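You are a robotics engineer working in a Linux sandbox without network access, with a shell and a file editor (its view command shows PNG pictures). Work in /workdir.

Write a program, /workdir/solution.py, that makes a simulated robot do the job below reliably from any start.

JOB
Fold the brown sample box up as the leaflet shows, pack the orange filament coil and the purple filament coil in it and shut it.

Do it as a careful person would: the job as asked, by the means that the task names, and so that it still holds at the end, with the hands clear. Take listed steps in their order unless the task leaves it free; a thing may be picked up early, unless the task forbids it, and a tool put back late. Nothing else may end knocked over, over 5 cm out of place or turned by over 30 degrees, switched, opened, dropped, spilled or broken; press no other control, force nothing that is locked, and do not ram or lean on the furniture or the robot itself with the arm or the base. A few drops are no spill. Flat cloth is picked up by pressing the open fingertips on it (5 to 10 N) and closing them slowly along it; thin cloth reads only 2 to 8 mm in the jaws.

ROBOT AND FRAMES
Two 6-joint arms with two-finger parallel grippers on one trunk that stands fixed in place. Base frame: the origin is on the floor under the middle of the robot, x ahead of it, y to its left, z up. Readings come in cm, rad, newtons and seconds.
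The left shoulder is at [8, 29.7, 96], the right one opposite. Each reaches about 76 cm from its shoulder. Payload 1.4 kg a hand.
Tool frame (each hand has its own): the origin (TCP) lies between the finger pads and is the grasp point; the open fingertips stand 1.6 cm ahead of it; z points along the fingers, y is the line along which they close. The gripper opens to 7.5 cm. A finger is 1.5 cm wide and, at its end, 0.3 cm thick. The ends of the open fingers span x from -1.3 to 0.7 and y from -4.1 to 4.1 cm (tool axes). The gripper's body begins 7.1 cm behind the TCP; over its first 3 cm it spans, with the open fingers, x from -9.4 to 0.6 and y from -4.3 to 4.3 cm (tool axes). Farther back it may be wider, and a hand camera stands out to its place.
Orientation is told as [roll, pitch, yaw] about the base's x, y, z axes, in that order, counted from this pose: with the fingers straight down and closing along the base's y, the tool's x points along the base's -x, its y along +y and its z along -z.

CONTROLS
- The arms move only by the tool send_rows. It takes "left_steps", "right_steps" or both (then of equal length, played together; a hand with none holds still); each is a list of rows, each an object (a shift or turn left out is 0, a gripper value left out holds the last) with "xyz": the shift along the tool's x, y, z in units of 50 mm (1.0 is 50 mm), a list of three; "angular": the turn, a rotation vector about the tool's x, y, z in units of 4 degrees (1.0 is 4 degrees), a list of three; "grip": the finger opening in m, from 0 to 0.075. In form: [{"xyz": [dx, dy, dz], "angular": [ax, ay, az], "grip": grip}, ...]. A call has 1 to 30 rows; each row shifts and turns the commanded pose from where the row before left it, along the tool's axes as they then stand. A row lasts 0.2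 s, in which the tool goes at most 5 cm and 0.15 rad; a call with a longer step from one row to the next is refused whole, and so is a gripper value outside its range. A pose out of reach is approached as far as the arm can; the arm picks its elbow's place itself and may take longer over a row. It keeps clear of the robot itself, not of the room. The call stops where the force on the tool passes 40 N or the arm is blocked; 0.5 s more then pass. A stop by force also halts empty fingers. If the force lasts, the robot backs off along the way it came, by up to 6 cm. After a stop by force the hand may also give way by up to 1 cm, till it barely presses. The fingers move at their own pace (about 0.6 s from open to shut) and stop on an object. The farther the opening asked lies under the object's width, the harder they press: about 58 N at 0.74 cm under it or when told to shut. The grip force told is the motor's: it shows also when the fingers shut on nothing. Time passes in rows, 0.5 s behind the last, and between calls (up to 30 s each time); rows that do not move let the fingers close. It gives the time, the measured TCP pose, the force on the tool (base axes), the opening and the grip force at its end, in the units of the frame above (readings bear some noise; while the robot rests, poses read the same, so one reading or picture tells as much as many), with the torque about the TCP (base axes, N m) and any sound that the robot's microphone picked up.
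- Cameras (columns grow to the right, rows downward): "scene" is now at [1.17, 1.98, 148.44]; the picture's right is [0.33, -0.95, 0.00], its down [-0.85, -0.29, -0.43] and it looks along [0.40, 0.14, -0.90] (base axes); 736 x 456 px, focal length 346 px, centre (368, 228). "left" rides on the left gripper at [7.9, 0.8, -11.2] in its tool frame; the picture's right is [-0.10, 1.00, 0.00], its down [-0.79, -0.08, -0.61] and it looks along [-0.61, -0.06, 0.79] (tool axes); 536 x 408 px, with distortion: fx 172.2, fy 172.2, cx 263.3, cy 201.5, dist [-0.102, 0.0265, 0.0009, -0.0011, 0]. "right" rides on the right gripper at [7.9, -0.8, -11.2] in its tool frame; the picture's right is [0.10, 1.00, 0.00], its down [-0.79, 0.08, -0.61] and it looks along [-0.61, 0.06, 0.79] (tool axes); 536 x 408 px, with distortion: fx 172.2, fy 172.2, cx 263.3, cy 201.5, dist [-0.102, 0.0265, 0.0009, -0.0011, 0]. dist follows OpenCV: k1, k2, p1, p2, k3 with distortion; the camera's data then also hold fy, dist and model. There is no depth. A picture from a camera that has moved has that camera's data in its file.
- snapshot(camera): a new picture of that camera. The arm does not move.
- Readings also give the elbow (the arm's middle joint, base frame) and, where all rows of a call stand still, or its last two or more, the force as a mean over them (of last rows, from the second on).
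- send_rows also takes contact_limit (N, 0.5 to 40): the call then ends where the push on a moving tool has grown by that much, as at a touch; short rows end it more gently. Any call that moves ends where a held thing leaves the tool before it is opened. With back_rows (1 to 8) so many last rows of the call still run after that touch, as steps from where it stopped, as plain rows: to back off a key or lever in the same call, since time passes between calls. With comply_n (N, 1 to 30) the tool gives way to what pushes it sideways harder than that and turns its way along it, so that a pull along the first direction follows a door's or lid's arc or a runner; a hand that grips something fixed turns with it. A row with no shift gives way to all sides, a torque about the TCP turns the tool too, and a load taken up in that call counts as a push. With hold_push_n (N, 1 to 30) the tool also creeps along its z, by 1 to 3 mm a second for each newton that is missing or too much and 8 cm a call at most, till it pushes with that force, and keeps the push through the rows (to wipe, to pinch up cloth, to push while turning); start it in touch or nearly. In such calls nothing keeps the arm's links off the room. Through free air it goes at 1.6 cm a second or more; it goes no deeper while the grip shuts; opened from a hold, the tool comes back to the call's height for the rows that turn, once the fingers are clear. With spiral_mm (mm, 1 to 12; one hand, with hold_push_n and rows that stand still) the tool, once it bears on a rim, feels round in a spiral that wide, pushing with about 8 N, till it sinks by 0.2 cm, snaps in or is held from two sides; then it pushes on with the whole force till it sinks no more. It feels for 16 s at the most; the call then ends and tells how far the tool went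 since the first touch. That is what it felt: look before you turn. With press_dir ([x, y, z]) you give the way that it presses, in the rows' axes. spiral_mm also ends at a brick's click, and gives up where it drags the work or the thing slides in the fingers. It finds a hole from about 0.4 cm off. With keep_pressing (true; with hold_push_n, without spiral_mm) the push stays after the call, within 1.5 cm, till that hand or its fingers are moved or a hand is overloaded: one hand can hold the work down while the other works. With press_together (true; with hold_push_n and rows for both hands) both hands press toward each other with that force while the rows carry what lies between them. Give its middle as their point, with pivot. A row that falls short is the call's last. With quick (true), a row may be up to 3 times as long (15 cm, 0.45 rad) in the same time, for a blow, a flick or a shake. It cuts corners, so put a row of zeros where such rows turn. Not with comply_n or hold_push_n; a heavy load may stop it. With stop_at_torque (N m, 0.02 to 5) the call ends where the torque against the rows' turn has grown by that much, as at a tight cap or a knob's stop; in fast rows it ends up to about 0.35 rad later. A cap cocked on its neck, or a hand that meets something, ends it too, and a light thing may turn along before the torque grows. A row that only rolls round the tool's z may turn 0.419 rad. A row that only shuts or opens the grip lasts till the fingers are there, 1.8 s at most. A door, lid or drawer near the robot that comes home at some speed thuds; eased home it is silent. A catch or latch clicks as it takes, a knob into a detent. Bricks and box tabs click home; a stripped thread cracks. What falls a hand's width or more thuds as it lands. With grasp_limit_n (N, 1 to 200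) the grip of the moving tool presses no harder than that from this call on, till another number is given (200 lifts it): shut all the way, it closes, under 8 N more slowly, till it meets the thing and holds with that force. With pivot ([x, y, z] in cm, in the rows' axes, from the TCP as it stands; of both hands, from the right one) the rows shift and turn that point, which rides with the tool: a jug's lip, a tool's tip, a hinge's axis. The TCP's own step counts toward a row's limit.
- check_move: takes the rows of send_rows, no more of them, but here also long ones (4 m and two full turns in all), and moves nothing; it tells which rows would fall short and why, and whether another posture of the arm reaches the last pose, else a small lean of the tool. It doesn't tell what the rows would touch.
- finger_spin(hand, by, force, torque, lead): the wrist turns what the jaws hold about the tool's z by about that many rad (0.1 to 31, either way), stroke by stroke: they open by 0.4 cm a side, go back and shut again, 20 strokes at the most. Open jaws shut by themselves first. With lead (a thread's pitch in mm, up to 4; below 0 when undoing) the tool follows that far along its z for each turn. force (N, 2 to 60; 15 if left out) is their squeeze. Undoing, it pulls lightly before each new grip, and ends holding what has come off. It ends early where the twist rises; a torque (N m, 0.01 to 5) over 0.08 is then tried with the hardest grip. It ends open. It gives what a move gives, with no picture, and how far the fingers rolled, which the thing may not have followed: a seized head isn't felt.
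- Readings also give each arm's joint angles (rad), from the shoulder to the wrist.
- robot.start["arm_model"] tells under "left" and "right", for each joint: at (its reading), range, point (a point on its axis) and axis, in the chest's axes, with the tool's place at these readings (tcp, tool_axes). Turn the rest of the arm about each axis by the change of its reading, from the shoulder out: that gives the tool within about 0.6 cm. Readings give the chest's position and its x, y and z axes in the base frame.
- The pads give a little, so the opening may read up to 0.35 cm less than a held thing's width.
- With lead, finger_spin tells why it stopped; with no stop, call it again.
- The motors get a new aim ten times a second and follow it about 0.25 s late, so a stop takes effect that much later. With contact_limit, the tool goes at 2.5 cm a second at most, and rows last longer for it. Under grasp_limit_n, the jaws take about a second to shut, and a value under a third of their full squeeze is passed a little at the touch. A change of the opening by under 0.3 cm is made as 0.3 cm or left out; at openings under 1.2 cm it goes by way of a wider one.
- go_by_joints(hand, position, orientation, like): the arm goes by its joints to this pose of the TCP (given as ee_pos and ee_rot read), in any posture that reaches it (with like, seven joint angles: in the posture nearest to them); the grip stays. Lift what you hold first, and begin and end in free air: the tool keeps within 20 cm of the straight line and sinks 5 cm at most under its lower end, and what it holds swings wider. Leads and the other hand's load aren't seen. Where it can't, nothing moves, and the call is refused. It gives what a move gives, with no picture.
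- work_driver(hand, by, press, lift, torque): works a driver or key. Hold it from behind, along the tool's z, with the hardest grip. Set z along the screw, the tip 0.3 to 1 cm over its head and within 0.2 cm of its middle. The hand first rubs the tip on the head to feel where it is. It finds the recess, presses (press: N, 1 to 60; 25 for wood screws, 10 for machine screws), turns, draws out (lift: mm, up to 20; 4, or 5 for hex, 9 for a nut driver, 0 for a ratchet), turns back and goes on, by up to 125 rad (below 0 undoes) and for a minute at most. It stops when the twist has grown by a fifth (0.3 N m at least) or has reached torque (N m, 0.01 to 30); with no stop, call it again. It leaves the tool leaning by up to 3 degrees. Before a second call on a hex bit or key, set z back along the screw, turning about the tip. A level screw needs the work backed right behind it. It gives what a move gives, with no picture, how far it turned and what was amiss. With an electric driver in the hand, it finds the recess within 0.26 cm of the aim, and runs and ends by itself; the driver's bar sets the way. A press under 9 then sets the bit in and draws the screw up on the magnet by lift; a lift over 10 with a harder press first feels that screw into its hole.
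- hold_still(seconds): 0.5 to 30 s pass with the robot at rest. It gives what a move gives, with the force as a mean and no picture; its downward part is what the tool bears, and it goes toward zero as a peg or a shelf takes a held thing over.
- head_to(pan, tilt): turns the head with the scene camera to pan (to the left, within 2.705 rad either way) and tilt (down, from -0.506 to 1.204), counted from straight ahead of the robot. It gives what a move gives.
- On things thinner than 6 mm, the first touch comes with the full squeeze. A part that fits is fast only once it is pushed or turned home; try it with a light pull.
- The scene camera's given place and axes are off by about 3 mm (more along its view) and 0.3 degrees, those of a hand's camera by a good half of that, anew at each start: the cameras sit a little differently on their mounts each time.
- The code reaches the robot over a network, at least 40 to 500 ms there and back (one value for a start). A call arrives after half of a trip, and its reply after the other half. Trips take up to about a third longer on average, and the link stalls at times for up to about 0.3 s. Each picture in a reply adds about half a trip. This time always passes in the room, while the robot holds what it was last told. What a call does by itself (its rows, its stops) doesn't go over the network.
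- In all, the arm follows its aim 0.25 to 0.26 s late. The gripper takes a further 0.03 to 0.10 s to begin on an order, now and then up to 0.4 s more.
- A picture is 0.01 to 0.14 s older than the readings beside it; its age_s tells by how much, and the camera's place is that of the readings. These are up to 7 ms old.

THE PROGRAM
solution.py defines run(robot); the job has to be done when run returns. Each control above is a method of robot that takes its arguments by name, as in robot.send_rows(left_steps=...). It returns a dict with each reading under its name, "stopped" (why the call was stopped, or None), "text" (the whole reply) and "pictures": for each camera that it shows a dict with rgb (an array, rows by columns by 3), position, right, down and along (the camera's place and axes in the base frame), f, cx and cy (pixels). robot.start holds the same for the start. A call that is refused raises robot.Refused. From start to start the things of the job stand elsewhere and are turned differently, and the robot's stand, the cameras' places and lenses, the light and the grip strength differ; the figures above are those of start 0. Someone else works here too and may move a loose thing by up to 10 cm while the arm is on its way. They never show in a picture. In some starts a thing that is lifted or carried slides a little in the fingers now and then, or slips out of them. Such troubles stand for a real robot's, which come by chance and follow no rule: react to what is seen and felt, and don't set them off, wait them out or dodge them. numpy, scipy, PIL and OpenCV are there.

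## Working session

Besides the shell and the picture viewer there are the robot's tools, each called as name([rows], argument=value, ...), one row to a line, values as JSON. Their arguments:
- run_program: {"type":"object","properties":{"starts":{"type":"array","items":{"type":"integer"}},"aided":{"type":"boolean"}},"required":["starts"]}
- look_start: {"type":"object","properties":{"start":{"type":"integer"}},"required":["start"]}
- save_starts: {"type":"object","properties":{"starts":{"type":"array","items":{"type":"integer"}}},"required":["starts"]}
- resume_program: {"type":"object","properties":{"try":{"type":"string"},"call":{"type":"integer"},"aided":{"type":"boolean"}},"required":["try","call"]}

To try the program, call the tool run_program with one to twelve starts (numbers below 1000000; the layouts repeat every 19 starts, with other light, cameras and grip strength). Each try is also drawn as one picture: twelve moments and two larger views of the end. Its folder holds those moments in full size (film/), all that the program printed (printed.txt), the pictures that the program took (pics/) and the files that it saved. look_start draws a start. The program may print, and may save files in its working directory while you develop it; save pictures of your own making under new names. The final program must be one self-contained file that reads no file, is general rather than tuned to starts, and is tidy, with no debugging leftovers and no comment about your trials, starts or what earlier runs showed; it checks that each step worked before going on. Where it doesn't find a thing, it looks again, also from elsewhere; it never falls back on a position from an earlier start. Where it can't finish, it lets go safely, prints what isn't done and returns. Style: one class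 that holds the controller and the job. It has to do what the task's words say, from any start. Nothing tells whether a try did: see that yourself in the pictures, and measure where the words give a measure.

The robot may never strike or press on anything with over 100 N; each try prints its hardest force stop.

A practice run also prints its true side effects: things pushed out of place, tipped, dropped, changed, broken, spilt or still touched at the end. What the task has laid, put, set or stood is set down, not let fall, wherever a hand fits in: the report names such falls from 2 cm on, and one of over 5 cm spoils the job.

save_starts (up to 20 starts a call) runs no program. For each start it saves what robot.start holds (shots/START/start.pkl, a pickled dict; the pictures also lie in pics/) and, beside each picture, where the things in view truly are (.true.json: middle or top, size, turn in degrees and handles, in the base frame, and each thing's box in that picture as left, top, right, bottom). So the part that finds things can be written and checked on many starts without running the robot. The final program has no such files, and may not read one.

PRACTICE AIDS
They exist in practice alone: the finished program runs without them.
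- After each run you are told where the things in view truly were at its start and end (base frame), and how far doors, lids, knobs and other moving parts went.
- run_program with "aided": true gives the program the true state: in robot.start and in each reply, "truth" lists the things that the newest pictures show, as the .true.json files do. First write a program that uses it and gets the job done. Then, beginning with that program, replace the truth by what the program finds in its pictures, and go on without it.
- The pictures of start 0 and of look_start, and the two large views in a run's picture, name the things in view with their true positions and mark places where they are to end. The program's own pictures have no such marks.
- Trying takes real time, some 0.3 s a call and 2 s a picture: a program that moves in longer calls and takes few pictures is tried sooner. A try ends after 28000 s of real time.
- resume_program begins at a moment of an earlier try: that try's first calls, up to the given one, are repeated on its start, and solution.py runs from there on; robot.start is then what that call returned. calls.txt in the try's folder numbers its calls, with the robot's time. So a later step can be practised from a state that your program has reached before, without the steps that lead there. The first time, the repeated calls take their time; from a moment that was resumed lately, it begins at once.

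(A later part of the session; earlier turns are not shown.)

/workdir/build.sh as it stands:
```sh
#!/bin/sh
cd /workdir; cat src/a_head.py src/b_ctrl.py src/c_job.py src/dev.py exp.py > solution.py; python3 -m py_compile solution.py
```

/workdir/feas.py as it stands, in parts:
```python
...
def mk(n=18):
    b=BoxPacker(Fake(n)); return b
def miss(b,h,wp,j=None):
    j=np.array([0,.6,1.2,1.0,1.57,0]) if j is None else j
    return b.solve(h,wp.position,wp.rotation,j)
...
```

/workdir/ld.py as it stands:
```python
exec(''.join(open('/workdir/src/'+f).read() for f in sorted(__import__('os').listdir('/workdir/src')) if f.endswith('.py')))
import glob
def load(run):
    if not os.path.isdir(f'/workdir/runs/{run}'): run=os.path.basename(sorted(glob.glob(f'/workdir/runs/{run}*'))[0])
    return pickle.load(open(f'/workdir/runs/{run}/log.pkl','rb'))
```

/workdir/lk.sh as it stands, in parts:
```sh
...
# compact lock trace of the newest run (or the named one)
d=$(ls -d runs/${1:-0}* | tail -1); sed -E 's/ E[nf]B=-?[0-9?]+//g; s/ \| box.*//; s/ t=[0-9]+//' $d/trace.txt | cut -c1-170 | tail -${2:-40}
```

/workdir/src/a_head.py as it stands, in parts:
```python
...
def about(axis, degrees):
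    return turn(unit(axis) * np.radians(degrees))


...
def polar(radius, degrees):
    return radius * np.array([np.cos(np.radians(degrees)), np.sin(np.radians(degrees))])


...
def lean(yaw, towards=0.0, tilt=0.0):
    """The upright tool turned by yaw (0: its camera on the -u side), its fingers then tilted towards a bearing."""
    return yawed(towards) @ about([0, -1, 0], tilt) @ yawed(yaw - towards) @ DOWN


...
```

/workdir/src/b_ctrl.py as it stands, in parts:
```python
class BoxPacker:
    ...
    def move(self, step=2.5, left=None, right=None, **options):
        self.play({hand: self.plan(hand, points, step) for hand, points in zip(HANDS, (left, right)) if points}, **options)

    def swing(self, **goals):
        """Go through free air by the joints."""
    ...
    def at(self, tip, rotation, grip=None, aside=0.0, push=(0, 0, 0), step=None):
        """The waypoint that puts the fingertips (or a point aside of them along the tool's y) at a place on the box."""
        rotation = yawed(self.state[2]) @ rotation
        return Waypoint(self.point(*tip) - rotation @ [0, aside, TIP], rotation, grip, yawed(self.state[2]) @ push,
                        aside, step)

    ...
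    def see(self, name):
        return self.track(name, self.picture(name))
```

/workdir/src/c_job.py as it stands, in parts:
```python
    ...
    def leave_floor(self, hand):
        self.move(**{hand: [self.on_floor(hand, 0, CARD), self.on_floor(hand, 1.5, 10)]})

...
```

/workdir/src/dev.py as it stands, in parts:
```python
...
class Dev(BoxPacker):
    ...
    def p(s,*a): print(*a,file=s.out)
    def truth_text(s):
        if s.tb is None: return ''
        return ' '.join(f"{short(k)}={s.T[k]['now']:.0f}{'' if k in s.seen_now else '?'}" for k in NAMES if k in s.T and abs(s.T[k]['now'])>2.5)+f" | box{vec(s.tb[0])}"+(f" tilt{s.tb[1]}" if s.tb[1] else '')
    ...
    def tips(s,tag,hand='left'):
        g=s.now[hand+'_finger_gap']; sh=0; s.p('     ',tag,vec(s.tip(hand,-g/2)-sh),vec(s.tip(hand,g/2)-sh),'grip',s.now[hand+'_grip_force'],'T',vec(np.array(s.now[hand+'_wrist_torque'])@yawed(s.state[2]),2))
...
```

```bash
cd /workdir && diff c_job_033.py src/c_job.py; cat shots/0/pics/*scene*.true.json | head -c 5000
```

```text
49,51c49,51
<     def clamp(self, name):
<         """Shut the jaws on the raised panel's edge, which stands it upright; gives the radius of the fingertips."""
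<         width, start = CREASES[name].width, self.fold(name)
---
>     def clamp(self, name, depth):
>         """Shut the jaws so deep on the raised panel's edge, which stands it upright."""
>         width, start = CREASES[name].width, min(self.fold(name), 85)
53,54c53
<         depth = min(up - 0.1, 2.4)
<         path = [self.jaws(name, (out - 6, up + 1.5), 0, 7.5), self.jaws(name, (out - 6, up - depth + 0.3), 0, 7.5, step=1)]
---
>         path = [self.jaws(name, (out - 5, up + 1.5), 0, 7.5), self.jaws(name, (out - 5, max(up - depth, CARD)), 0, 7.5, step=1)]
57,59c56,57
<             gap = min(gap, out + CARD)
<             path.append(self.jaws(name, (edge[0] + 0.15 - gap, edge[1] - depth + 0.15), 0, gap, press=3, step=99))
<         path.append(self.jaws(name, (-0.15, width - depth + 0.15), 0, CARD, 0, 3))
---
>             path.append(self.jaws(name, (edge[0] + 0.15 - gap, max(edge[1] - depth + 0.15, CARD)), 0, gap, press=2, step=99))
>         path += [self.jaws(name, (-0.15, width - depth + 0.15), 0, CARD, 0, 2)] * 2
62d59
<         return width - depth
64,71c61,75
<     def clamped(self, name, radius, angle, grip=0.0):
<         return self.jaws(name, polar(radius, angle) + polar(CARD / 2, angle + 90) + [0, CARD / 2], angle - 90, CARD, grip, 3, 99)
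< 
<     def bend(self, name, radius, angle):
<         """Lay the clamped panel over as far as the wrist can follow, and let it go where it comes to rest."""
<         angle = min(angle, 90 + self.most_roll(name, polar(radius, 135), CARD))
<         self.move(left=[self.clamped(name, radius, a) for a in steps(90, angle, 5)])
<         self.tips('clamp rolled')
---
>     def lay_over(self, name, angle, depth, press):
>         """Roll the clamped panel over as far as the wrist can follow, then let it turn in the jaws and press it down."""
>         radius = CREASES[name].width - depth
>         most = min(self.most_roll(name, polar(radius, 135), CARD), 45)
> 
>         def holding(angle, press, loose=0.0):
>             roll = np.clip(angle - 90, 0, most)
>             gap = CARD + depth * np.sin(np.radians(max(angle - 90 - roll, 0))) + loose
>             outer = polar(radius, angle) + polar(CARD / 2, angle - 90) + [0, CARD / 2]
>             return self.jaws(name, outer - polar(gap, roll), roll, gap, gap if gap > CARD else 0, press, 99)
> 
>         self.move(left=[holding(a, np.interp(a, [90, 120, 150], [2, 5, press])) for a in steps(90, 130, 5)], sliding=True)
>         self.move(left=[holding(a, np.interp(a, [90, 120, 150], [2, 5, press])) for a in steps(130, 150, 4)], sliding=True)
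>         self.move(left=[holding(a, np.interp(a, [90, 120, 150], [2, 5, press])) for a in steps(150, angle, 4)], sliding=True)
>         self.tips('laid')
73c77
<         rest = 0.6 * angle - 5
---
>         rest = 0.6 * angle - 8
75,106c79,81
<         self.move(left=[self.clamped(name, radius, a) for a in steps(angle, min(rest + 10, 90), 7)]
<                   + [self.jaws(name, (out - 5, up - 1.5), 0, 7.5, step=1), self.jaws(name, (out - 5, up + 1.5), 0, 7.5)])
<         self.review(name, rest, 10, 0.7)
< 
<     def press_over(self, name, angle, seconds=2, press=22):
<         """With one fingertip holding the box down behind the crease, lay the panel over with the other."""
<         width, start = CREASES[name].width, self.fold(name)
<         out, up = polar(width, start)
<         behind = min(6.7 - out, width + 0.8)
<         roll = min(self.most_roll(name, (-behind, CARD), 4), 35)
<         radius = min(behind * np.sin(np.radians(roll)), width - 1.2)
< 
<         def pressing(angle):
<             span = polar(radius, angle) + polar(CARD / 2, angle - 90) + [behind, -0.3]
<             return self.jaws(name, (-behind, 0.45), np.degrees(np.arctan2(span[1], span[0])), np.hypot(*span),
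<                              press=press, step=99, even=True)
< 
<         path = [self.jaws(name, (-behind, up + 1.5), 2, 7.5), self.jaws(name, (-behind, CARD), 2, 7.5, step=1.2),
<                 self.jaws(name, (-behind, CARD), 2, 7.5, press=press)]
<         shut = behind * np.cos(np.radians(roll)) + CARD
<         path += [self.jaws(name, (-behind, CARD + 0.15 * part), 2 + part * (roll - 2), 7.5 + part ** 2 * (shut - 7.5),
<                            press=press, step=99) for part in steps(0, 1, 0.11)]
<         self.move(left=path)
<         self.tips(f'anchored behind {behind:.1f} roll {roll} radius {radius:.1f}')
<         self.move(left=[pressing(a) for a in steps(90 + roll, angle, 5)])
<         self.tips('pressed')
<         self.now = self.robot.hold_still(seconds=seconds)
<         rest = 0.6 * angle - 4
<         out, up = polar(width, rest)
<         self.move(left=[self.jaws(name, (-behind, CARD), 15, 7.5, press=15, step=1),
<                         self.jaws(name, (-behind, CARD), 2, 7.5, step=1), self.jaws(name, (-behind, up + 1.5), 2, 7.5)])
<         self.review(name, rest - 4, 10, 0.7)
---
>         self.move(left=[holding(a, np.interp(a, [130, angle], [2, 0.6 * press]), 1) for a in steps(angle, 110, 7)]
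>                   + [self.jaws(name, (out - 3, up - 1.5), 0, 6, step=1), self.jaws(name, (out - 3, up + 1.5), 0, 6)], sliding=True)
>         self.review(name, rest, 4, 0.7)
131c106
<     def raise_panel(self, name, rest, place=None):
---
>     def raise_panel(self, name, rest, depth=1.6, press=20):
137c112
<             if self.fold(name) > rest - 4 or presses == 2:
---
>             if self.fold(name) > rest - 3 or presses == 2:
140c115
<                 if self.fold(name) < 22:
---
>                 if self.fold(name) < 22 or rest < 45:
142,146d116
<                 elif self.fold(name) < 48:
<                     radius = self.clamp(name)
<                     if place is not None:
<                         self.carry("left", place)
<                     self.bend(name, radius, min(130, (rest + 5) / 0.6))
148c118,119
<                     self.press_over(name, min((rest + 4) / 0.6 + 10, 178))
---
>                     self.clamp(name, depth)
>                     self.lay_over(name, min(rest / 0.6 + 18, 178), depth, press)
{"time_s": 0.0, "things": [{"name": "brown sample box", "centre": [36.8, 16.1, 74.1], "size": [15.3, 16.3, 0.3], "yaw": -25.0, "tilt": 0, "foot_top_z": [74.0, 74.3], "box": [315, 176, 408, 258]}, {"name": "orange filament coil", "centre": [33.5, -9.5, 75.0], "size": [10.8, 10.8, 1.7], "yaw": 175.0, "tilt": 2, "foot_top_z": [74.0, 76.0], "box": [440, 236, 488, 282]}, {"name": "brown sample box inside", "top": [36.8, 16.3, 74.3], "size": [12.6, 12.6], "yaw": -25.0}, {"name": "purple filament coil", "centre": [61.1, -3.7, 74.8], "size": [10.8, 10.8, 1.7], "yaw": 91.0, "tilt": 0, "foot_top_z": [74.0, 75.7], "box": [444, 140, 486, 175]}, {"name": "brown sample box back wall", "centre": [41.4, 26.2, 74.1], "moves": "turns", "axis": [0.91, -0.42, 0.0],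 "pivot": [40.2, 23.5, 74.1], "now": 0.0, "shut_open": [90.0, 0.0], "box": [299, 162, 360, 214]}, {"name": "brown sample box left back ear", "centre": [31.7, 30.3, 74.2], "handles": [[33.6, 31.9, 74.2]], "moves": "turns", "axis": [0.91, -0.42, 0.0], "pivot": [30.4, 27.6, 74.1], "now": 0.0, "shut_open": [90.0, 0.0], "box": [286, 201, 315, 230]}, {"name": "brown sample box left side", "centre": [27.2, 20.5, 74.2], "moves": "turns", "axis": [0.42, 0.91, 0.0], "pivot": [29.8, 19.3, 74.1], "now": -0.0, "shut_open": [90.0, 0.0], "box": [298, 215, 363, 275]}, {"name": "brown sample box lid", "centre": [45.8, 35.8, 74.1], "moves": "turns", "axis": [0.91, -0.42, 0.0], "pivot": [42.6, 28.8, 74.1], "now": 0.0, "shut_open": [90.0, 0.0], "box": [262, 132, 342, 198]}, {"name": "brown sample box left lid wing", "centre": [37.3, 40.0, 74.1], "handles": [[36.2, 42.1, 74.1]], "moves": "turns", "axis": [0.42, 0.91, 0.0], "pivot": [39.2, 38.8, 74.1], "now": 0.0, "shut_open": [90.0, 0.0], "box": [253, 165, 299, 200]}, {"name": "brown sample box right back ear", "centre": [50.8, 21.5, 74.2], "handles": [[51.4, 23.7, 74.2]], "moves": "turns", "axis": [0.91, -0.42, 0.0], "pivot": [49.7, 18.8, 74.1], "now": 0.0, "shut_open": [90.0, 0.0], "box": [345, 152, 375, 175]}, {"name": "brown sample box right side", "centre": [46.4, 11.7, 74.1], "moves": "turns", "axis": [-0.42, -0.91, 0.0], "pivot": [43.7, 12.9, 74.1], "now": 0.0, "shut_open": [90.0, 0.0], "box": [361, 163, 422, 214]}, {"name": "brown sample box right lid wing", "centre": [54.5, 32.1, 74.1], "handles": [[56.9, 32.6, 74.1]], "moves": "turns", "axis": [-0.42, -0.91, 0.0], "pivot": [52.3, 32.8, 74.1], "now": 0.0, "shut_open": [90.0, 0.0], "box": [306, 130, 344, 162]}, {"name": "brown sample box left front ear", "centre": [22.7, 10.7, 74.2],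 "handles": [[22.8, 8.2, 74.2]], "moves": "turns", "axis": [-0.91, 0.42, 0.0], "pivot": [23.8, 13.4, 74.2], "now": 0.0, "shut_open": [90.0, 0.0], "box": [346, 258, 381, 289]}, {"name": "brown sample box front wall", "centre": [32.1, 6.0, 74.2], "moves": "turns", "axis": [-0.91, 0.42, 0.0], "pivot": [33.4, 8.7, 74.2], "now": -0.0, "shut_open": [90.0, 0.0], "box": [364, 215, 427, 276]}, {"name": "brown sample box wall top", "centre": [30.8, 3.1, 74.2], "moves": "turns", "axis": [-0.91, 0.42, 0.0], "pivot": [30.9, 3.4, 74.2], "now": -0.0, "shut_open": [90.0, 0.0], "box": [384, 231, 428, 276]}, {"name": "brown sample box lid flap", "centre": [50.0, 44.9, 74.1], "handles": [[50.7, 46.5, 74.1]], "moves": "turns", "axis": [0.91, -0.42, 0.0], "pivot": [49.0, 42.7, 74.1], "now": -0.0, "shut_open": [90.0, 0.0], "box": [255, 133, 299, 162]}]}
```

```bash
cd /workdir && cp exp.py exp_038.py && cat > exp.py <<'EOF'
RESUME=('033_start31',148)
def experiment(d):
    s=d; U=0
    def straddle(outer, span, grip=None, push=(0, 0), step=None, pitch=-10):
        gap = np.hypot(*span)
        point = s.at((U, *outer), lean(0, 90, np.degrees(np.arctan2(span[1], span[0])))@about([0,1,0],pitch),
                        gap if grip is None else grip, -gap / 2, (0, *push), step)
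        return point._replace(aside=0.0)
    def two(outer,inner,push): return straddle(outer,np.subtract(inner,outer),None,push,0.4)
    def ears(v,w,gap,press=0,step=None): return s.at((0,v,w),lean(-90,-90,22),gap,0,(0,-0.05*press,-press),step)
    def wall(a,r=4.4): return np.array([-8.15,.15])+polar(r,180-a)+polar(.15,270-a)
    s.move(right=[straddle((-17, 1.3), polar(0.3, 55))])
    s.move(right=[straddle(outer, polar(gap, 55), None, (push, 0), 0.8) for outer, gap, push in (((-12.6, 1.5), 0.3, 1), ((-11.5, 2.5), 0.3, 2), ((-10.0, 3.4), 0.3, 2), ((-8.6, 3.6), 0.3, 4))])
    s.now=s.robot.hold_still(seconds=1)
    s.move(right=[straddle((-13.5, 3), polar(0.3, 55)),straddle((-13.5, 3), polar(7.5, 55))])
    s.leave_floor('left')
    s.swing(left=ears(8.3,10,7.5)); s.see('left')
    s.move(left=[ears(8.3,7.2,7.5),ears(8.3,6.2,7.5,0,.5),ears(8.2,6.2,7.5,6,.5)])
    s.move(left=[ears(7.7,6.0,6.8,10,.2),ears(7.3,5.7,6.3,14,.2)],sliding=True)
    s.move(left=[ears(7.2,5.6,6.2,18,.2)],sliding=True); s.p(s.truth_text())
    for a,roll,push in ((50,55,1),(70,52,3),(90,45,4)):
        s.move(right=[straddle(wall(a), polar(7.5, roll), None, polar(push,90-a), 0.6)]); s.tips('w','right')
    if s.T['back']['now']>15: return
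    for o,i,push in (((-8.3,4.5),(-5.2,7.3),(4,0)),((-8.3,4.4),(-5.2,6.0),(2,-6)),((-8.3,4.0),(-5.2,5.0),(1,-10)),((-8.3,3.6),(-5.2,4.0),(0,-12)),
                     ((-8.3,3.0),(-5.2,3.0),(0,-12)),((-8.3,2.5),(-5.6,2.5),(0,-14)),((-8.3,2.1),(-6.2,2.1),(0,-14)),((-8.3,1.7),(-6.8,1.7),(0,-14)),((-8.3,1.4),(-7.3,1.4),(0,-14))):
        s.move(right=[two(o,i,push)], sliding=True); s.tips('f','right')
    s.move(right=[straddle((-8.35, 1.2), (1, 0), 0, (0, -18))]*3, sliding=True, grasp_limit_n=12)
    s.now=s.robot.hold_still(seconds=1); s.p(s.truth_text())
    s.move(right=[straddle((-9.0, 2.3), (3, 0))], grasp_limit_n=200)
    s.move(right=[straddle((-9.0, 9), (3, 0))])
    s.move(left=[ears(7,5.7,5.8),ears(7,10,5.8)])
EOF
./build.sh
```

```text
(no output)
```

resume_program(try="033_start31", call=148, aided=true)

```text
start 31: the program ran to its end; ended at 430 s after 28 calls; force stops 0; side effects: none; picture: runs/039_start31/film.png
truly, at the start (base frame, cm): brown sample box middle [36.4, 14.1, 74.2], turned -5.0 degrees; orange filament coil middle [32.3, -21.4, 74.8], turned 78.0 degrees; brown sample box inside top [36.4, 14.3, 74.3], turned -5.0 degrees; purple filament coil middle [61.8, -16.3, 74.8], turned -154.0 degrees; brown sample box left side middle [25.9, 15.0, 74.2], turned to -0.0 degrees (shut 90.0, open 0.0); brown sample box left front ear middle [25.0, 4.3, 74.2], turned to 0.0 degrees (shut 90.0, open 0.0); brown sample box front wall middle [35.5, 3.1, 74.2], turned to 0.0 degrees (shut 90.0, open 0.0); brown sample box left back ear middle [26.8, 25.7, 74.2], turned to -0.0 degrees (shut 90.0, open 0.0); brown sample box back wall middle [37.3, 25.2, 74.2], turned to -0.1 degrees (shut 90.0, open 0.0); brown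 sample box wall top middle [35.2, -0.1, 74.2], turned to -0.0 degrees (shut 90.0, open 0.0); brown sample box right side middle [46.9, 13.3, 74.2], turned to -0.0 degrees (shut 90.0, open 0.0); brown sample box inner wall middle [35.0, -3.3, 74.2], turned to -0.0 degrees (shut 90.0, open 0.0); brown sample box right front ear middle [46.0, 2.5, 74.2], turned to 0.0 degrees (shut 90.0, open 0.0); brown sample box right back ear middle [47.8, 24.0, 74.2], turned to -0.0 degrees (shut 90.0, open 0.0); brown sample box lid middle [38.2, 35.7, 74.2], turned to 0.0 degrees (shut 90.0, open 0.0); brown sample box left lid wing middle [28.8, 36.8, 74.2], turned to -0.0 degrees (shut 90.0, open 0.0)
truly, at the end (base frame, cm): brown sample box middle [39.3, 7.5, 74.1], turned 1.0 degrees; orange filament coil middle [32.3, -21.4, 74.8], turned 78.0 degrees; brown sample box inside top [39.3, 7.7, 74.3], turned 1.0 degrees; purple filament coil middle [61.8, -16.3, 74.8], turned -154.0 degrees; brown sample box wall top middle [39.5, -0.3, 80.0], turned to 80.4 degrees (shut 90.0, open 0.0); brown sample box inner wall middle [39.5, 0.0, 77.2], turned to 98.8 degrees (shut 90.0, open 0.0); brown sample box front wall middle [39.5, -0.7, 77.1], turned to 89.6 degrees (shut 90.0, open 0.0); brown sample box left front ear middle [34.8, -0.4, 77.0], turned to 89.6 degrees (shut 90.0, open 0.0); brown sample box right front ear middle [44.1, -0.2, 77.0], turned to 89.6 degrees (shut 90.0, open 0.0); brown sample box left back ear middle [34.2, 16.4, 77.0], turned to 65.9 degrees (shut 90.0, open 0.0); brown sample box right back ear middle [43.9, 16.4, 77.0], turned to 70.3 degrees (shut 90.0, open 0.0); brown sample box left side middle [31.7, 7.3, 77.1], turned to 91.3 degrees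 (shut 90.0, open 0.0); brown sample box back wall middle [39.1, 18.6, 74.1], turned to 0.0 degrees (shut 90.0, open 0.0); brown sample box right side middle [46.9, 7.7, 77.1], turned to 91.3 degrees (shut 90.0, open 0.0); brown sample box lid middle [38.9, 29.1, 74.1], turned to -0.0 degrees (shut 90.0, open 0.0); brown sample box left lid wing middle [29.4, 29.3, 74.2], turned to 0.2 degrees (shut 90.0, open 0.0)
truly, parts that move: brown sample box left side turns from 90 (shut) to 0 (open) degrees: -0 at the start, -0 to 91.5 on the way, 91.3 at the end; brown sample box left front ear turns from 90 (shut) to 0 (open) degrees: 0 at the start, 0 to 96.3 on the way, 89.6 at the end; brown sample box front wall turns from 90 (shut) to 0 (open) degrees: 0 at the start, 0 to 90.4 on the way, 89.6 at the end; brown sample box left back ear turns from 90 (shut) to 0 (open) degrees: -0 at the start, -0 to 78.7 on the way, 65.9 at the end; brown sample box back wall turns from 90 (shut) to 0 (open) degrees: -0.1 at the start, -0.1 to 5.2 on the way, 0 at the end; brown sample box wall top turns from 90 (shut) to 0 (open) degrees: -0 at the start, -0 to 80.4 on the way, 80.4 at the end; brown sample box right side turns from 90 (shut) to 0 (open) degrees: -0 at the start, -0 to 91.6 on the way, 91.3 at the end; brown sample box inner wall turns from 90 (shut) to 0 (open) degrees: -0 at the start, -0 to 105.9 on the way, 98.8 at the end
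```

```bash
cd /workdir && sed -E 's/ t=[0-9]+//' runs/039_start31/trace.txt | cut -c1-210 | tail -48
```

```text
RESUMED ('033_start31', 148) ee diff ['(0,0.01,0.01)', '(-0.01,0.03,0.01)']
#149 R(-0.1,-16.9,1.4) d(-1.0,-0.2,-0.3) F(4,0,-3) g0.2 front=25 top=51 inner=36 Sn=82 EnF=82 EnB=79 Sf=78 EfF=79 EfB=82 | box(38.9,9.5,-0.4)
#150 R(0,-8.5,3.7) d(-0.2,-0.2,-0.4) F(-1,-5,-3) g0.2 front=87 top=47 inner=37 Sn=80 EnF=95 EnB=79 Sf=78 EfF=104 EfB=82 | box(38.9,9.5,-0.4)
#152 R(0,-11.3,6.1) d(-0.3,-0.2,-0.4) F(-1,0,-4) g7.5 front=45 top=52 inner=37 Sn=80 EnF=82 EnB=79 Sf=79 EfF=83 EfB=82 | box(38.9,9.5,-0.4)
#153 L(1.0,4.0,10.0) d(0.4,-0.1,0) F(0,-1,-2) g0.0 front=45 top=52 inner=37 Sn=80 EnF=82 EnB=79 Sf=79 EfF=83 EfB=82 | box(38.9,9.5,0)
#154 L(0.2,8.2,10.0) d(-0.3,0.3,-0.1) F(-5,1,0) g7.5 front=45 top=52 inner=37 Sn=80 EnF=82 EnB=79 Sf=79 EfF=83 EfB=82 | box(38.9,9.5,0)
#155 see left share 0.68 (0.1s) est front=25 top=51 inner=36 Sn=82 EnF=82 EnB=79 Sf=78 EfF=79 EfB=82 (38.9,9.5,-0.5) TRUE front=45 top=52 inner=37 Sn=80 EnF=82 EnB=79 Sf=79 EfF=83 EfB=82 | box(38.9,9.5,0)
#156 L(0,8.2,6.2) d(0.1,0.4,-0.1) F(0,1,10) g7.4 front=45 top=52 inner=37 Sn=81 EnF=82 EnB=77 Sf=81 EfF=83 EfB=80 | box(39.0,9.5,-0.2)
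#157 L(0,7.3,5.7) d(0,2.6,-0.5) F(-2,5,19) g6.2 front=42 top=52 inner=37 Sn=90 EnF=86 EnB=64 Sf=91 EfF=88 EfB=63 | box(39.0,9.5,-0.2) tilt2
#158 L(0,7.2,5.6) d(0,2.7,-0.5) F(-2,4,23) g6.2 front=42 top=52 inner=37 Sn=90 EnF=87 EnB=64 Sf=91 EfF=88 EfB=63 | box(39.0,9.5,-0.2) tilt2
front=42 top=52 inner=37 Sn=90 EnF=87 EnB=64 Sf=91 EfF=88 EfB=63 | box(39.0,9.5,-0.2) tilt2
#159 R(0,-8.9,6.5) d(-0.1,0.1,0.2) F(-1,-2,-2) g7.5 front=48 top=54 inner=39 back=3 Sn=90 EnF=87 EnB=63 Sf=91 EfF=88 EfB=63 | box(39.0,9.5,-0.2) tilt3
      w (0,-11.0,3.6) (-0.1,-6.7,9.8) grip 0.4 T (-0.04,0.07,0.10)
#160 R(0,-7.5,7.2) d(-0.1,0.3,0.5) F(1,-3,-4) g7.5 front=71 top=54 inner=39 back=4 Sn=90 EnF=89 EnB=64 Sf=90 EfF=89 EfB=63 | box(39.0,9.5,-0.2) tilt4
      w (0,-9.4,4.6) (-0.1,-4.9,10.7) grip 0.6 T (0.05,-0.13,0.12)
#161 R(0,-5.6,7.2) d(-0.1,0.2,0.3) F(-1,-5,-2) g7.5 front=90 top=54 inner=39 back=4 Sn=90 EnF=90 EnB=64 Sf=90 EfF=90 EfB=63 | box(39.0,9.5,-0.2) tilt4
      w (-0.2,-8.1,4.8) (-0.1,-2.9,10.2) grip 1.2 T (-0.08,-0.01,0.02)
#162 R(0,-6.7,5.9) d(-0.3,0.4,0.6) F(-5,-5,3) g4.2 front=90 top=54 inner=39 back=5 Sn=90 EnF=90 EnB=64 Sf=90 EfF=90 EfB=63 | box(39.0,9.5,-0.4) tilt5
      f (-0.3,-7.9,5.1) (-0.3,-4.9,7.9) grip 0.5 T (-0.09,0.04,-0.08)
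#163 R(0,-6.7,5.2) d(-0.7,-0.5,-1.2) F(-4,-3,3) g3.5 front=84 top=67 inner=63 Sn=91 EnF=89 EnB=62 Sf=92 EfF=89 EfB=61 | box(39.0,9.5,-0.5) tilt1
      f (-0.7,-8.8,3.3) (-0.7,-5.7,4.8) grip 0.9 T (0.11,0.04,-0.04)
#164 R(0,-6.7,4.5) d(-0.9,-0.6,-1.2) F(-4,-2,5) g3.2 front=86 top=62 inner=78 Sn=92 EnF=90 EnB=61 Sf=92 EfF=90 EfB=60 | box(39.0,9.5,-0.5)
      f (-0.9,-8.9,2.9) (-0.9,-5.8,3.8) grip 1.9 T (0.20,0.03,-0.02)
#165 R(0,-6.7,3.8) d(-1.5,-1.5,-2.6) F(-4,-3,2) g3.2 front=89 top=75 inner=94 Sn=91 EnF=90 EnB=61 Sf=92 EfF=90 EfB=60 | box(39.0,9.5,-0.5)
      f (-1.5,-9.8,1.1) (-1.5,-6.6,1.3) grip 1.3 T (0.12,0,0.04)
#166 R(0,-6.7,3.0) d(-1.7,-1.3,-2.6) F(-5,-4,4) g3.2 front=89 top=76 inner=94 Sn=91 EnF=90 EnB=61 Sf=91 EfF=90 EfB=60 | box(39.0,9.5,-0.5) tilt1
      f (-1.6,-9.7,0.5) (-1.6,-6.4,0.3) grip 0.5 T (0.13,0.02,0.07)
#167 R(0,-7.0,2.5) d(-1.4,-0.8,-2.4) F(4,6,12) g2.6 front=89 top=76 inner=94 Sn=91 EnF=90 EnB=61 Sf=91 EfF=90 EfB=60 | box(39.0,9.5,-0.4)
      f (-1.4,-9.1,0.1) (-1.4,-6.5,0) grip 0.0 T (0.10,0.12,0.01)
#168 R(0,-7.3,2.1) d(-1.4,-0.3,-2.0) F(3,5,11) g2.2 front=89 top=76 inner=94 Sn=91 EnF=90 EnB=61 Sf=91 EfF=90 EfB=60 | box(39.0,9.5,-0.5)
      f (-1.4,-8.7,0.1) (-1.4,-6.5,0.1) grip 1.2 T (0.01,0.07,-0.05)
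#169 R(0,-7.6,1.7) d(-1.3,-0.1,-1.6) F(1,5,12) g1.8 front=89 top=74 inner=97 Sn=91 EnF=90 EnB=61 Sf=91 EfF=90 EfB=60 | box(39.0,9.5,-0.5)
      f (-1.3,-8.5,0.1) (-1.3,-6.8,0) grip 16.6 T (0.08,0.07,-0.13)
   TEXT stopped in row 1 (right hand): the held thing left the tool; CMD=MEAS
   TEXT heard: click, click
#171 R(0,-7.8,1.4) d(-1.3,-0.2,-1.3) F(1,6,14) g1.0 front=90 top=80 inner=100 Sn=91 EnF=90 EnB=61 Sf=91 EfF=90 EfB=59 | box(39.0,9.4,-0.5)
      f (-1.3,-8.6,0.1) (-1.3,-7.5,0) grip 0.8 T (-0.04,0.08,-0.11)
#172 R(0,-7.9,1.2) d(-1.3,-0.2,-1.3) F(1,5,19) g0.9 front=90 top=80 inner=100 Sn=91 EnF=90 EnB=61 Sf=91 EfF=90 EfB=60 | box(39.0,9.4,-0.5)
front=90 top=80 inner=100 Sn=91 EnF=90 EnB=61 Sf=91 EfF=90 EfB=60 | box(39.0,9.4,-0.5)
#174 R(0,-7.5,2.3) d(-0.9,-0.6,-0.9) F(1,0,-3) g3.0 front=90 top=80 inner=99 Sn=91 EnF=90 EnB=61 Sf=91 EfF=90 EfB=60 | box(39.0,9.4,-0.5) tilt2
#175 R(0,-7.5,9.0) d(-0.2,-0.1,-0.5) F(1,1,-3) g3.0 front=90 top=80 inner=99 Sn=91 EnF=90 EnB=61 Sf=91 EfF=90 EfB=60 | box(39.0,9.4,-0.4) tilt2
#176 L(0,7.0,10.0) d(0,-0.1,0) F(0,0,-2) g5.9 front=90 top=80 inner=99 Sn=91 EnF=90 EnB=66 Sf=91 EfF=90 EfB=70 | box(39.3,7.5,1.4)
```

View /workdir/runs/039_start31/film.png

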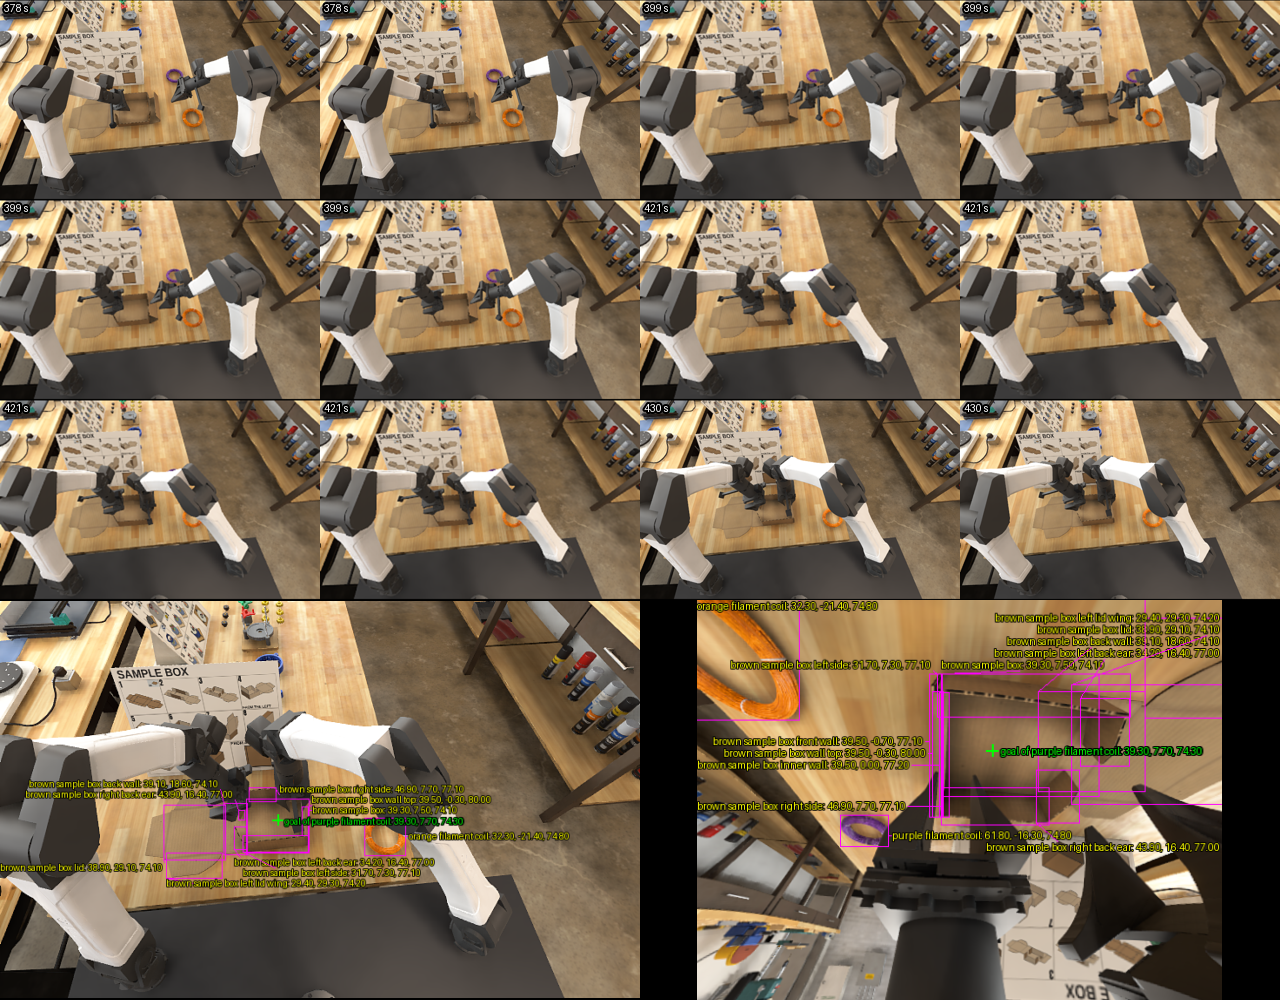

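```bash
cd /workdir && python3 tr.py 033_start31 48 92; grep -l "flap=9\|flap=10" runs/*/trace.txt; sed -n 75,130p c_job_033.py | head -5; cat feas.py
```

```text
#48 L(-7.3,3.0,0.3) d(0.4,-0.1,-0.5) F(-7,0,19) g5.2 Sn=49
#49 L(-6.7,3.0,5.5) d(-0.3,-0.1,0) F(4,-2,-1) g7.5 Sn=19
#50 see l 0.66 err(0.0,-0.2,0.2)
#51 L(-6.3,3.0,0.3) d(0.1,0.1,0) F(-1,0,7) g7.5
#52 L(-7.3,3.0,0.3) d(0.6,-0.2,-0.5) F(-6,0,21) g4.9 Sn=71 box(38.9,17.0,-0.4)
#53 L(-6.7,3.0,5.5) d(-0.3,0,-0.1) F(5,-1,-1) g7.5 Sn=33
#54 see l 0.61 err(-0.1,-0.1,0.2)
#55 L(-7.5,3.0,3.5) d(-0.6,-0.1,-0.1) F(-5,-1,4) g0.6 Sn=83
clamped (-8.6,2.9,3.4) (-8.0,2.9,3.4) grip 5.1 T (-0.03,-0.15,0.07)
#56 L(-5.5,3.0,2.8) d(0.5,-0.1,-0.2) F(-6,1,4) g0.2 top=55 Sn=124 EnF=-4
clamp rolled (-5.3,2.9,2.8) (-5.1,2.9,2.7) grip 51.2 T (0.17,-0.22,0.05)
#58 L(-4.6,3.0,7.0) d(0.1,-0.1,0.2) F(0,-1,-2) g7.5 Sn=69 box(38.2,17.4,-1.4)
#59 see l 0.68 err(-0.2,0.0,0.0) top:63/54
#60 L(-3.0,3.0,0.4) d(0.3,-0.2,-0.5) F(-8,1,24) g4.0 Sn=121
anchored behind 4.6 roll 35 radius 2.7 (-6.1,2.8,2.1) (-2.8,2.8,-0.1) grip 0.0 T (0.06,-0.42,0.01)
#61 L(-4.2,3.0,0.9) d(-0.7,-0.2,-0.3) F(2,-2,22) g2.5 Sn=142 EnF=-15 EnB=-14
pressed (-6.0,2.8,1.1) (-3.7,2.8,0.1) grip 5.5 T (0.03,0.49,-0.10)
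#63 L(-3.0,3.0,7.3) d(0.2,-0.1,0.1) F(0,1,-2) g7.5 Sn=82 EnF=-3 EnB=0
#64 see l 0.66 err(-0.3,-0.1,-0.1)
#65 L(-4.7,3.0,9.0) d(-0.2,0.3,0) F(3,0,0) g7.5
#66 L(10.4,3.0,8.9) d(-0.1,0.1,0.2) F(-8,1,0) g7.5
#67 L(6.7,3.0,4.0) d(-0.2,0.2,-0.2) F(1,-1,1) g7.5
#68 see l 0.65 err(0.0,0.0,0.0)
#69 L(6.5,3.0,0.3) d(0.3,0.1,0.2) F(-2,0,3) g7.5
#70 L(7.3,3.0,0.3) d(-0.9,0.2,-0.5) F(2,0,20) g5.2 Sf=47
#71 L(6.7,3.0,5.5) d(0.5,-0.2,0.1) F(-8,2,0) g7.5 Sf=18
#72 see l 0.57 err(-0.1,-0.1,0.1)
#73 L(6.3,3.0,0.3) d(0.5,-0.2,0.2) F(0,0,2) g7.5
#74 L(7.3,3.0,0.3) d(-0.9,0,-0.5) F(1,0,21) g4.9 Sf=67
#75 L(6.7,3.0,5.5) d(0.2,-0.1,0.2) F(-8,1,0) g7.5 Sf=32
#76 see l 0.63 err(-0.1,0.0,0.2)
#77 L(7.5,3.0,3.5) d(0.3,-0.3,0.1) F(7,-1,4) g0.3 Sf=87
clamped (7.8,2.7,3.7) (8.1,2.7,3.7) grip 9.7 T (0.02,0.23,-0.11)
#78 L(5.3,3.0,2.6) d(-0.4,0.1,0) F(-2,1,9) g0.3 Sf=129
clamp rolled (4.9,3.1,2.6) (5.1,3.1,2.8) grip 6.9 T (-0.04,0.14,-0.11)
#80 L(4.3,3.0,7.0) d(0,0.2,-0.2) F(1,1,-2) g7.5 Sf=72 box(39.3,17.3,-2.2)
#81 see l 0.68 err(-0.2,-0.2,-0.2)
TEXT stopped in row 23 (left hand): the arm was blocked (hand on something outside); CMD=MEAS
#82 L(2.5,3.1,0.3) d(0,0,0) F(-3,0,5) g4.3 Sf=118
#83 L(4.3,3.1,10.7) d(-0.3,0.3,-0.4) F(0,0,-3) g7.5 Sf=72 box(37.5,17.5,-2.0)
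#85 see l 0.67 err(-0.1,0.0,0.1)
#86 L(2.7,3.0,0.4) d(-1.1,0.2,-0.5) F(4,-1,20) g4.2 Sf=122
anchored behind 4.9 roll 35 radius 2.8 (1.6,3.2,0) (5.2,3.2,2.2) grip 0.1 T (0.07,0.30,-0.10)
#87 L(4.0,3.0,0.9) d(0,0.2,-0.4) F(2,0,17) g2.6 Sf=138 EfF=-8 EfB=-8
pressed (2.8,3.2,0) (5.2,3.2,1.0) grip 4.5 T (0.14,-0.54,0.12)
#89 L(2.8,3.0,7.3) d(0.2,-0.1,0.2) F(-1,0,-2) g7.5 Sf=80 EfF=0 EfB=0
#90 see l 0.64 err(0.0,0.0,0.0)
#91 L(1.9,3.0,0.4) d(-1.1,0.5,-0.5) F(4,1,19) g4.8 Sf=122
anchored behind 5.7 roll 35 radius 3.3 (0.9,3.5,0) (5.0,3.5,2.5) grip 0.1 T (0.07,0.36,-0.17)
#92 L(3.4,3.0,1.0) d(0.2,0.5,-0.4) F(1,0,17) g3.0 Sf=140 EfF=-10 EfB=-10
pressed (2.2,3.5,0.1) (5.0,3.5,1.2) grip 4.9 T (0.11,-0.55,0.16)
runs/012_start94/trace.txt
runs/014_start18/trace.txt
runs/014_start37/trace.txt
runs/025_start35/trace.txt
        self.move(left=[self.clamped(name, radius, a) for a in steps(angle, min(rest + 10, 90), 7)]
                  + [self.jaws(name, (out - 5, up - 1.5), 0, 7.5, step=1), self.jaws(name, (out - 5, up + 1.5), 0, 7.5)])
        self.review(name, rest, 10, 0.7)

    def press_over(self, name, angle, seconds=2, press=22):
exec(open('/workdir/ld.py').read())
class Fake:
    Refused=Exception
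    def __init__(s,n=18): s.start=pickle.load(open(f'/workdir/shots/{n}/start.pkl','rb'))
def mk(n=18):
    b=BoxPacker(Fake(n)); return b
def miss(b,h,wp,j=None):
    j=np.array([0,.6,1.2,1.0,1.57,0]) if j is None else j
    return b.solve(h,wp.position,wp.rotation,j)
if __name__=='__main__':
    b=mk(); print(b.arms['left'].limits.T, b.aim)
    for h in HANDS:
      for yaw in (-90,90):
        print(h,yaw,'max tilt toward -x with tips at w=3; rows y, cols x=26..50')
        for y in (-10,0,10,20,30,45):
            row=[]
            for x in range(26,52,4):
                b.state[:3]=x,y,0; best=-9; j=b.aim[h]
                for t in range(0,80,5):
                    j,m=miss(b,h,b.at((0,0,3),lean(yaw,180,t)),j)
                    if m<.3: best=t
                row.append(best)
            print(y,row)
```

```bash
cd /workdir && cp exp.py exp_039.py && cat ld.py && cat > f2.py <<'EOF'
exec(open('feas.py').read().split("if __name__")[0])
b=mk()
log=load('039_start31')
for e in log:
    if 'click' in e['reply'].get('text',''): print({k:v for k,v in e['reply'].items() if k not in('pictures','truth','text')})
print('R hold: miss for lean 28/35/42, pitch -15')
for x in (38,43.5):
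  for y in (12,16,20):
    b.state[:3]=x,y,0
    r=[]
    for u in (3,-3):
      for t in (28,35,42):
        r.append(miss(b,'right',b.at((u,-4,.3),lean(0,90,t)@about([0,1,0],-15)))[1])
    l=[]
    for side in (-1,1):
      for out,up in ((4,8),(3.5,4.2),(0,4.4),(-4,.8)):
        l.append(miss(b,'left',b.at((side*(7.65+out),4,up),lean(-90,-90,18)),np.array([0,.6,1.2,1.0,1.57,1.5]))[1])
    print(x,y,np.round(r,1),np.round(l,1))
EOF
python3 f2.py
```

```text
exec(''.join(open('/workdir/src/'+f).read() for f in sorted(__import__('os').listdir('/workdir/src')) if f.endswith('.py')))
import glob
def load(run):
    if not os.path.isdir(f'/workdir/runs/{run}'): run=os.path.basename(sorted(glob.glob(f'/workdir/runs/{run}*'))[0])
    return pickle.load(open(f'/workdir/runs/{run}/log.pkl','rb'))
{'stopped': None, 'clock': 422.3, 'left_ee_pos': [39.11, 19.76, 80.44], 'left_ee_rot': [-0.014, -0.31, -1.564], 'left_contact_force': [-2.5, 3.2, 23.6], 'left_wrist_torque': [0.1, -0.34, 0.05], 'left_finger_gap': 6.23, 'left_grip_force': 0.1, 'left_joint angles': [0.274, 0.454, 0.0, 1.981, 0.632, 1.269, -1.281], 'left_elbow': [19.09, 26.31, 119.71], 'right_ee_pos': [36.94, 2.18, 75.9], 'right_ee_rot': [0.028, -0.124, 0.014], 'right_contact_force': [1.5, 5.7, 13.8], 'right_wrist_torque': [-0.04, 0.08, -0.11], 'right_finger_gap': 1.03, 'right_grip_force': 0.8, 'right_joint angles': [0.763, 0.911, 0.0, 1.389, 0.73, 1.634, 0.742], 'right_elbow': [22.51, -14.2, 112.2], "left joints allow a turn about the tool's z of": [0.698, -3.491], "right joints allow a turn about the tool's z of": [1.222, -1.222], 'chest position': [-0.06, 0.0, 96.0], 'chest axes': [[1.0, 0.0, 0.0006], [0.0, 1.0, 0.0001], [-0.0006, -0.0001, 1.0]], 'head pan, tilt': [-0.094, 1.049], 'heard': 'click, click', 'stops so far':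 1}
R hold: miss for lean 28/35/42, pitch -15
38 12 [0. 0. 0. 0. 0. 0.] [0. 0. 0. 0. 0. 0. 0. 0.]
38 16 [0. 0. 0. 0. 0. 0.] [0. 0. 0. 0. 0. 0. 0. 0.]
38 20 [0. 0. 0. 0. 0. 0.] [0. 0. 0. 0. 0. 0. 0. 0.]
43.5 12 [0. 0. 0. 0. 0. 0.] [0. 0. 0. 0. 0. 0. 0. 0.]
43.5 16 [0. 0. 0. 0. 0. 0.] [0. 0. 0. 0. 0. 0. 0. 0.]
43.5 20 [0. 0. 0. 0. 0. 0.] [0. 0. 0. 0. 0. 0. 0. 0.]
```

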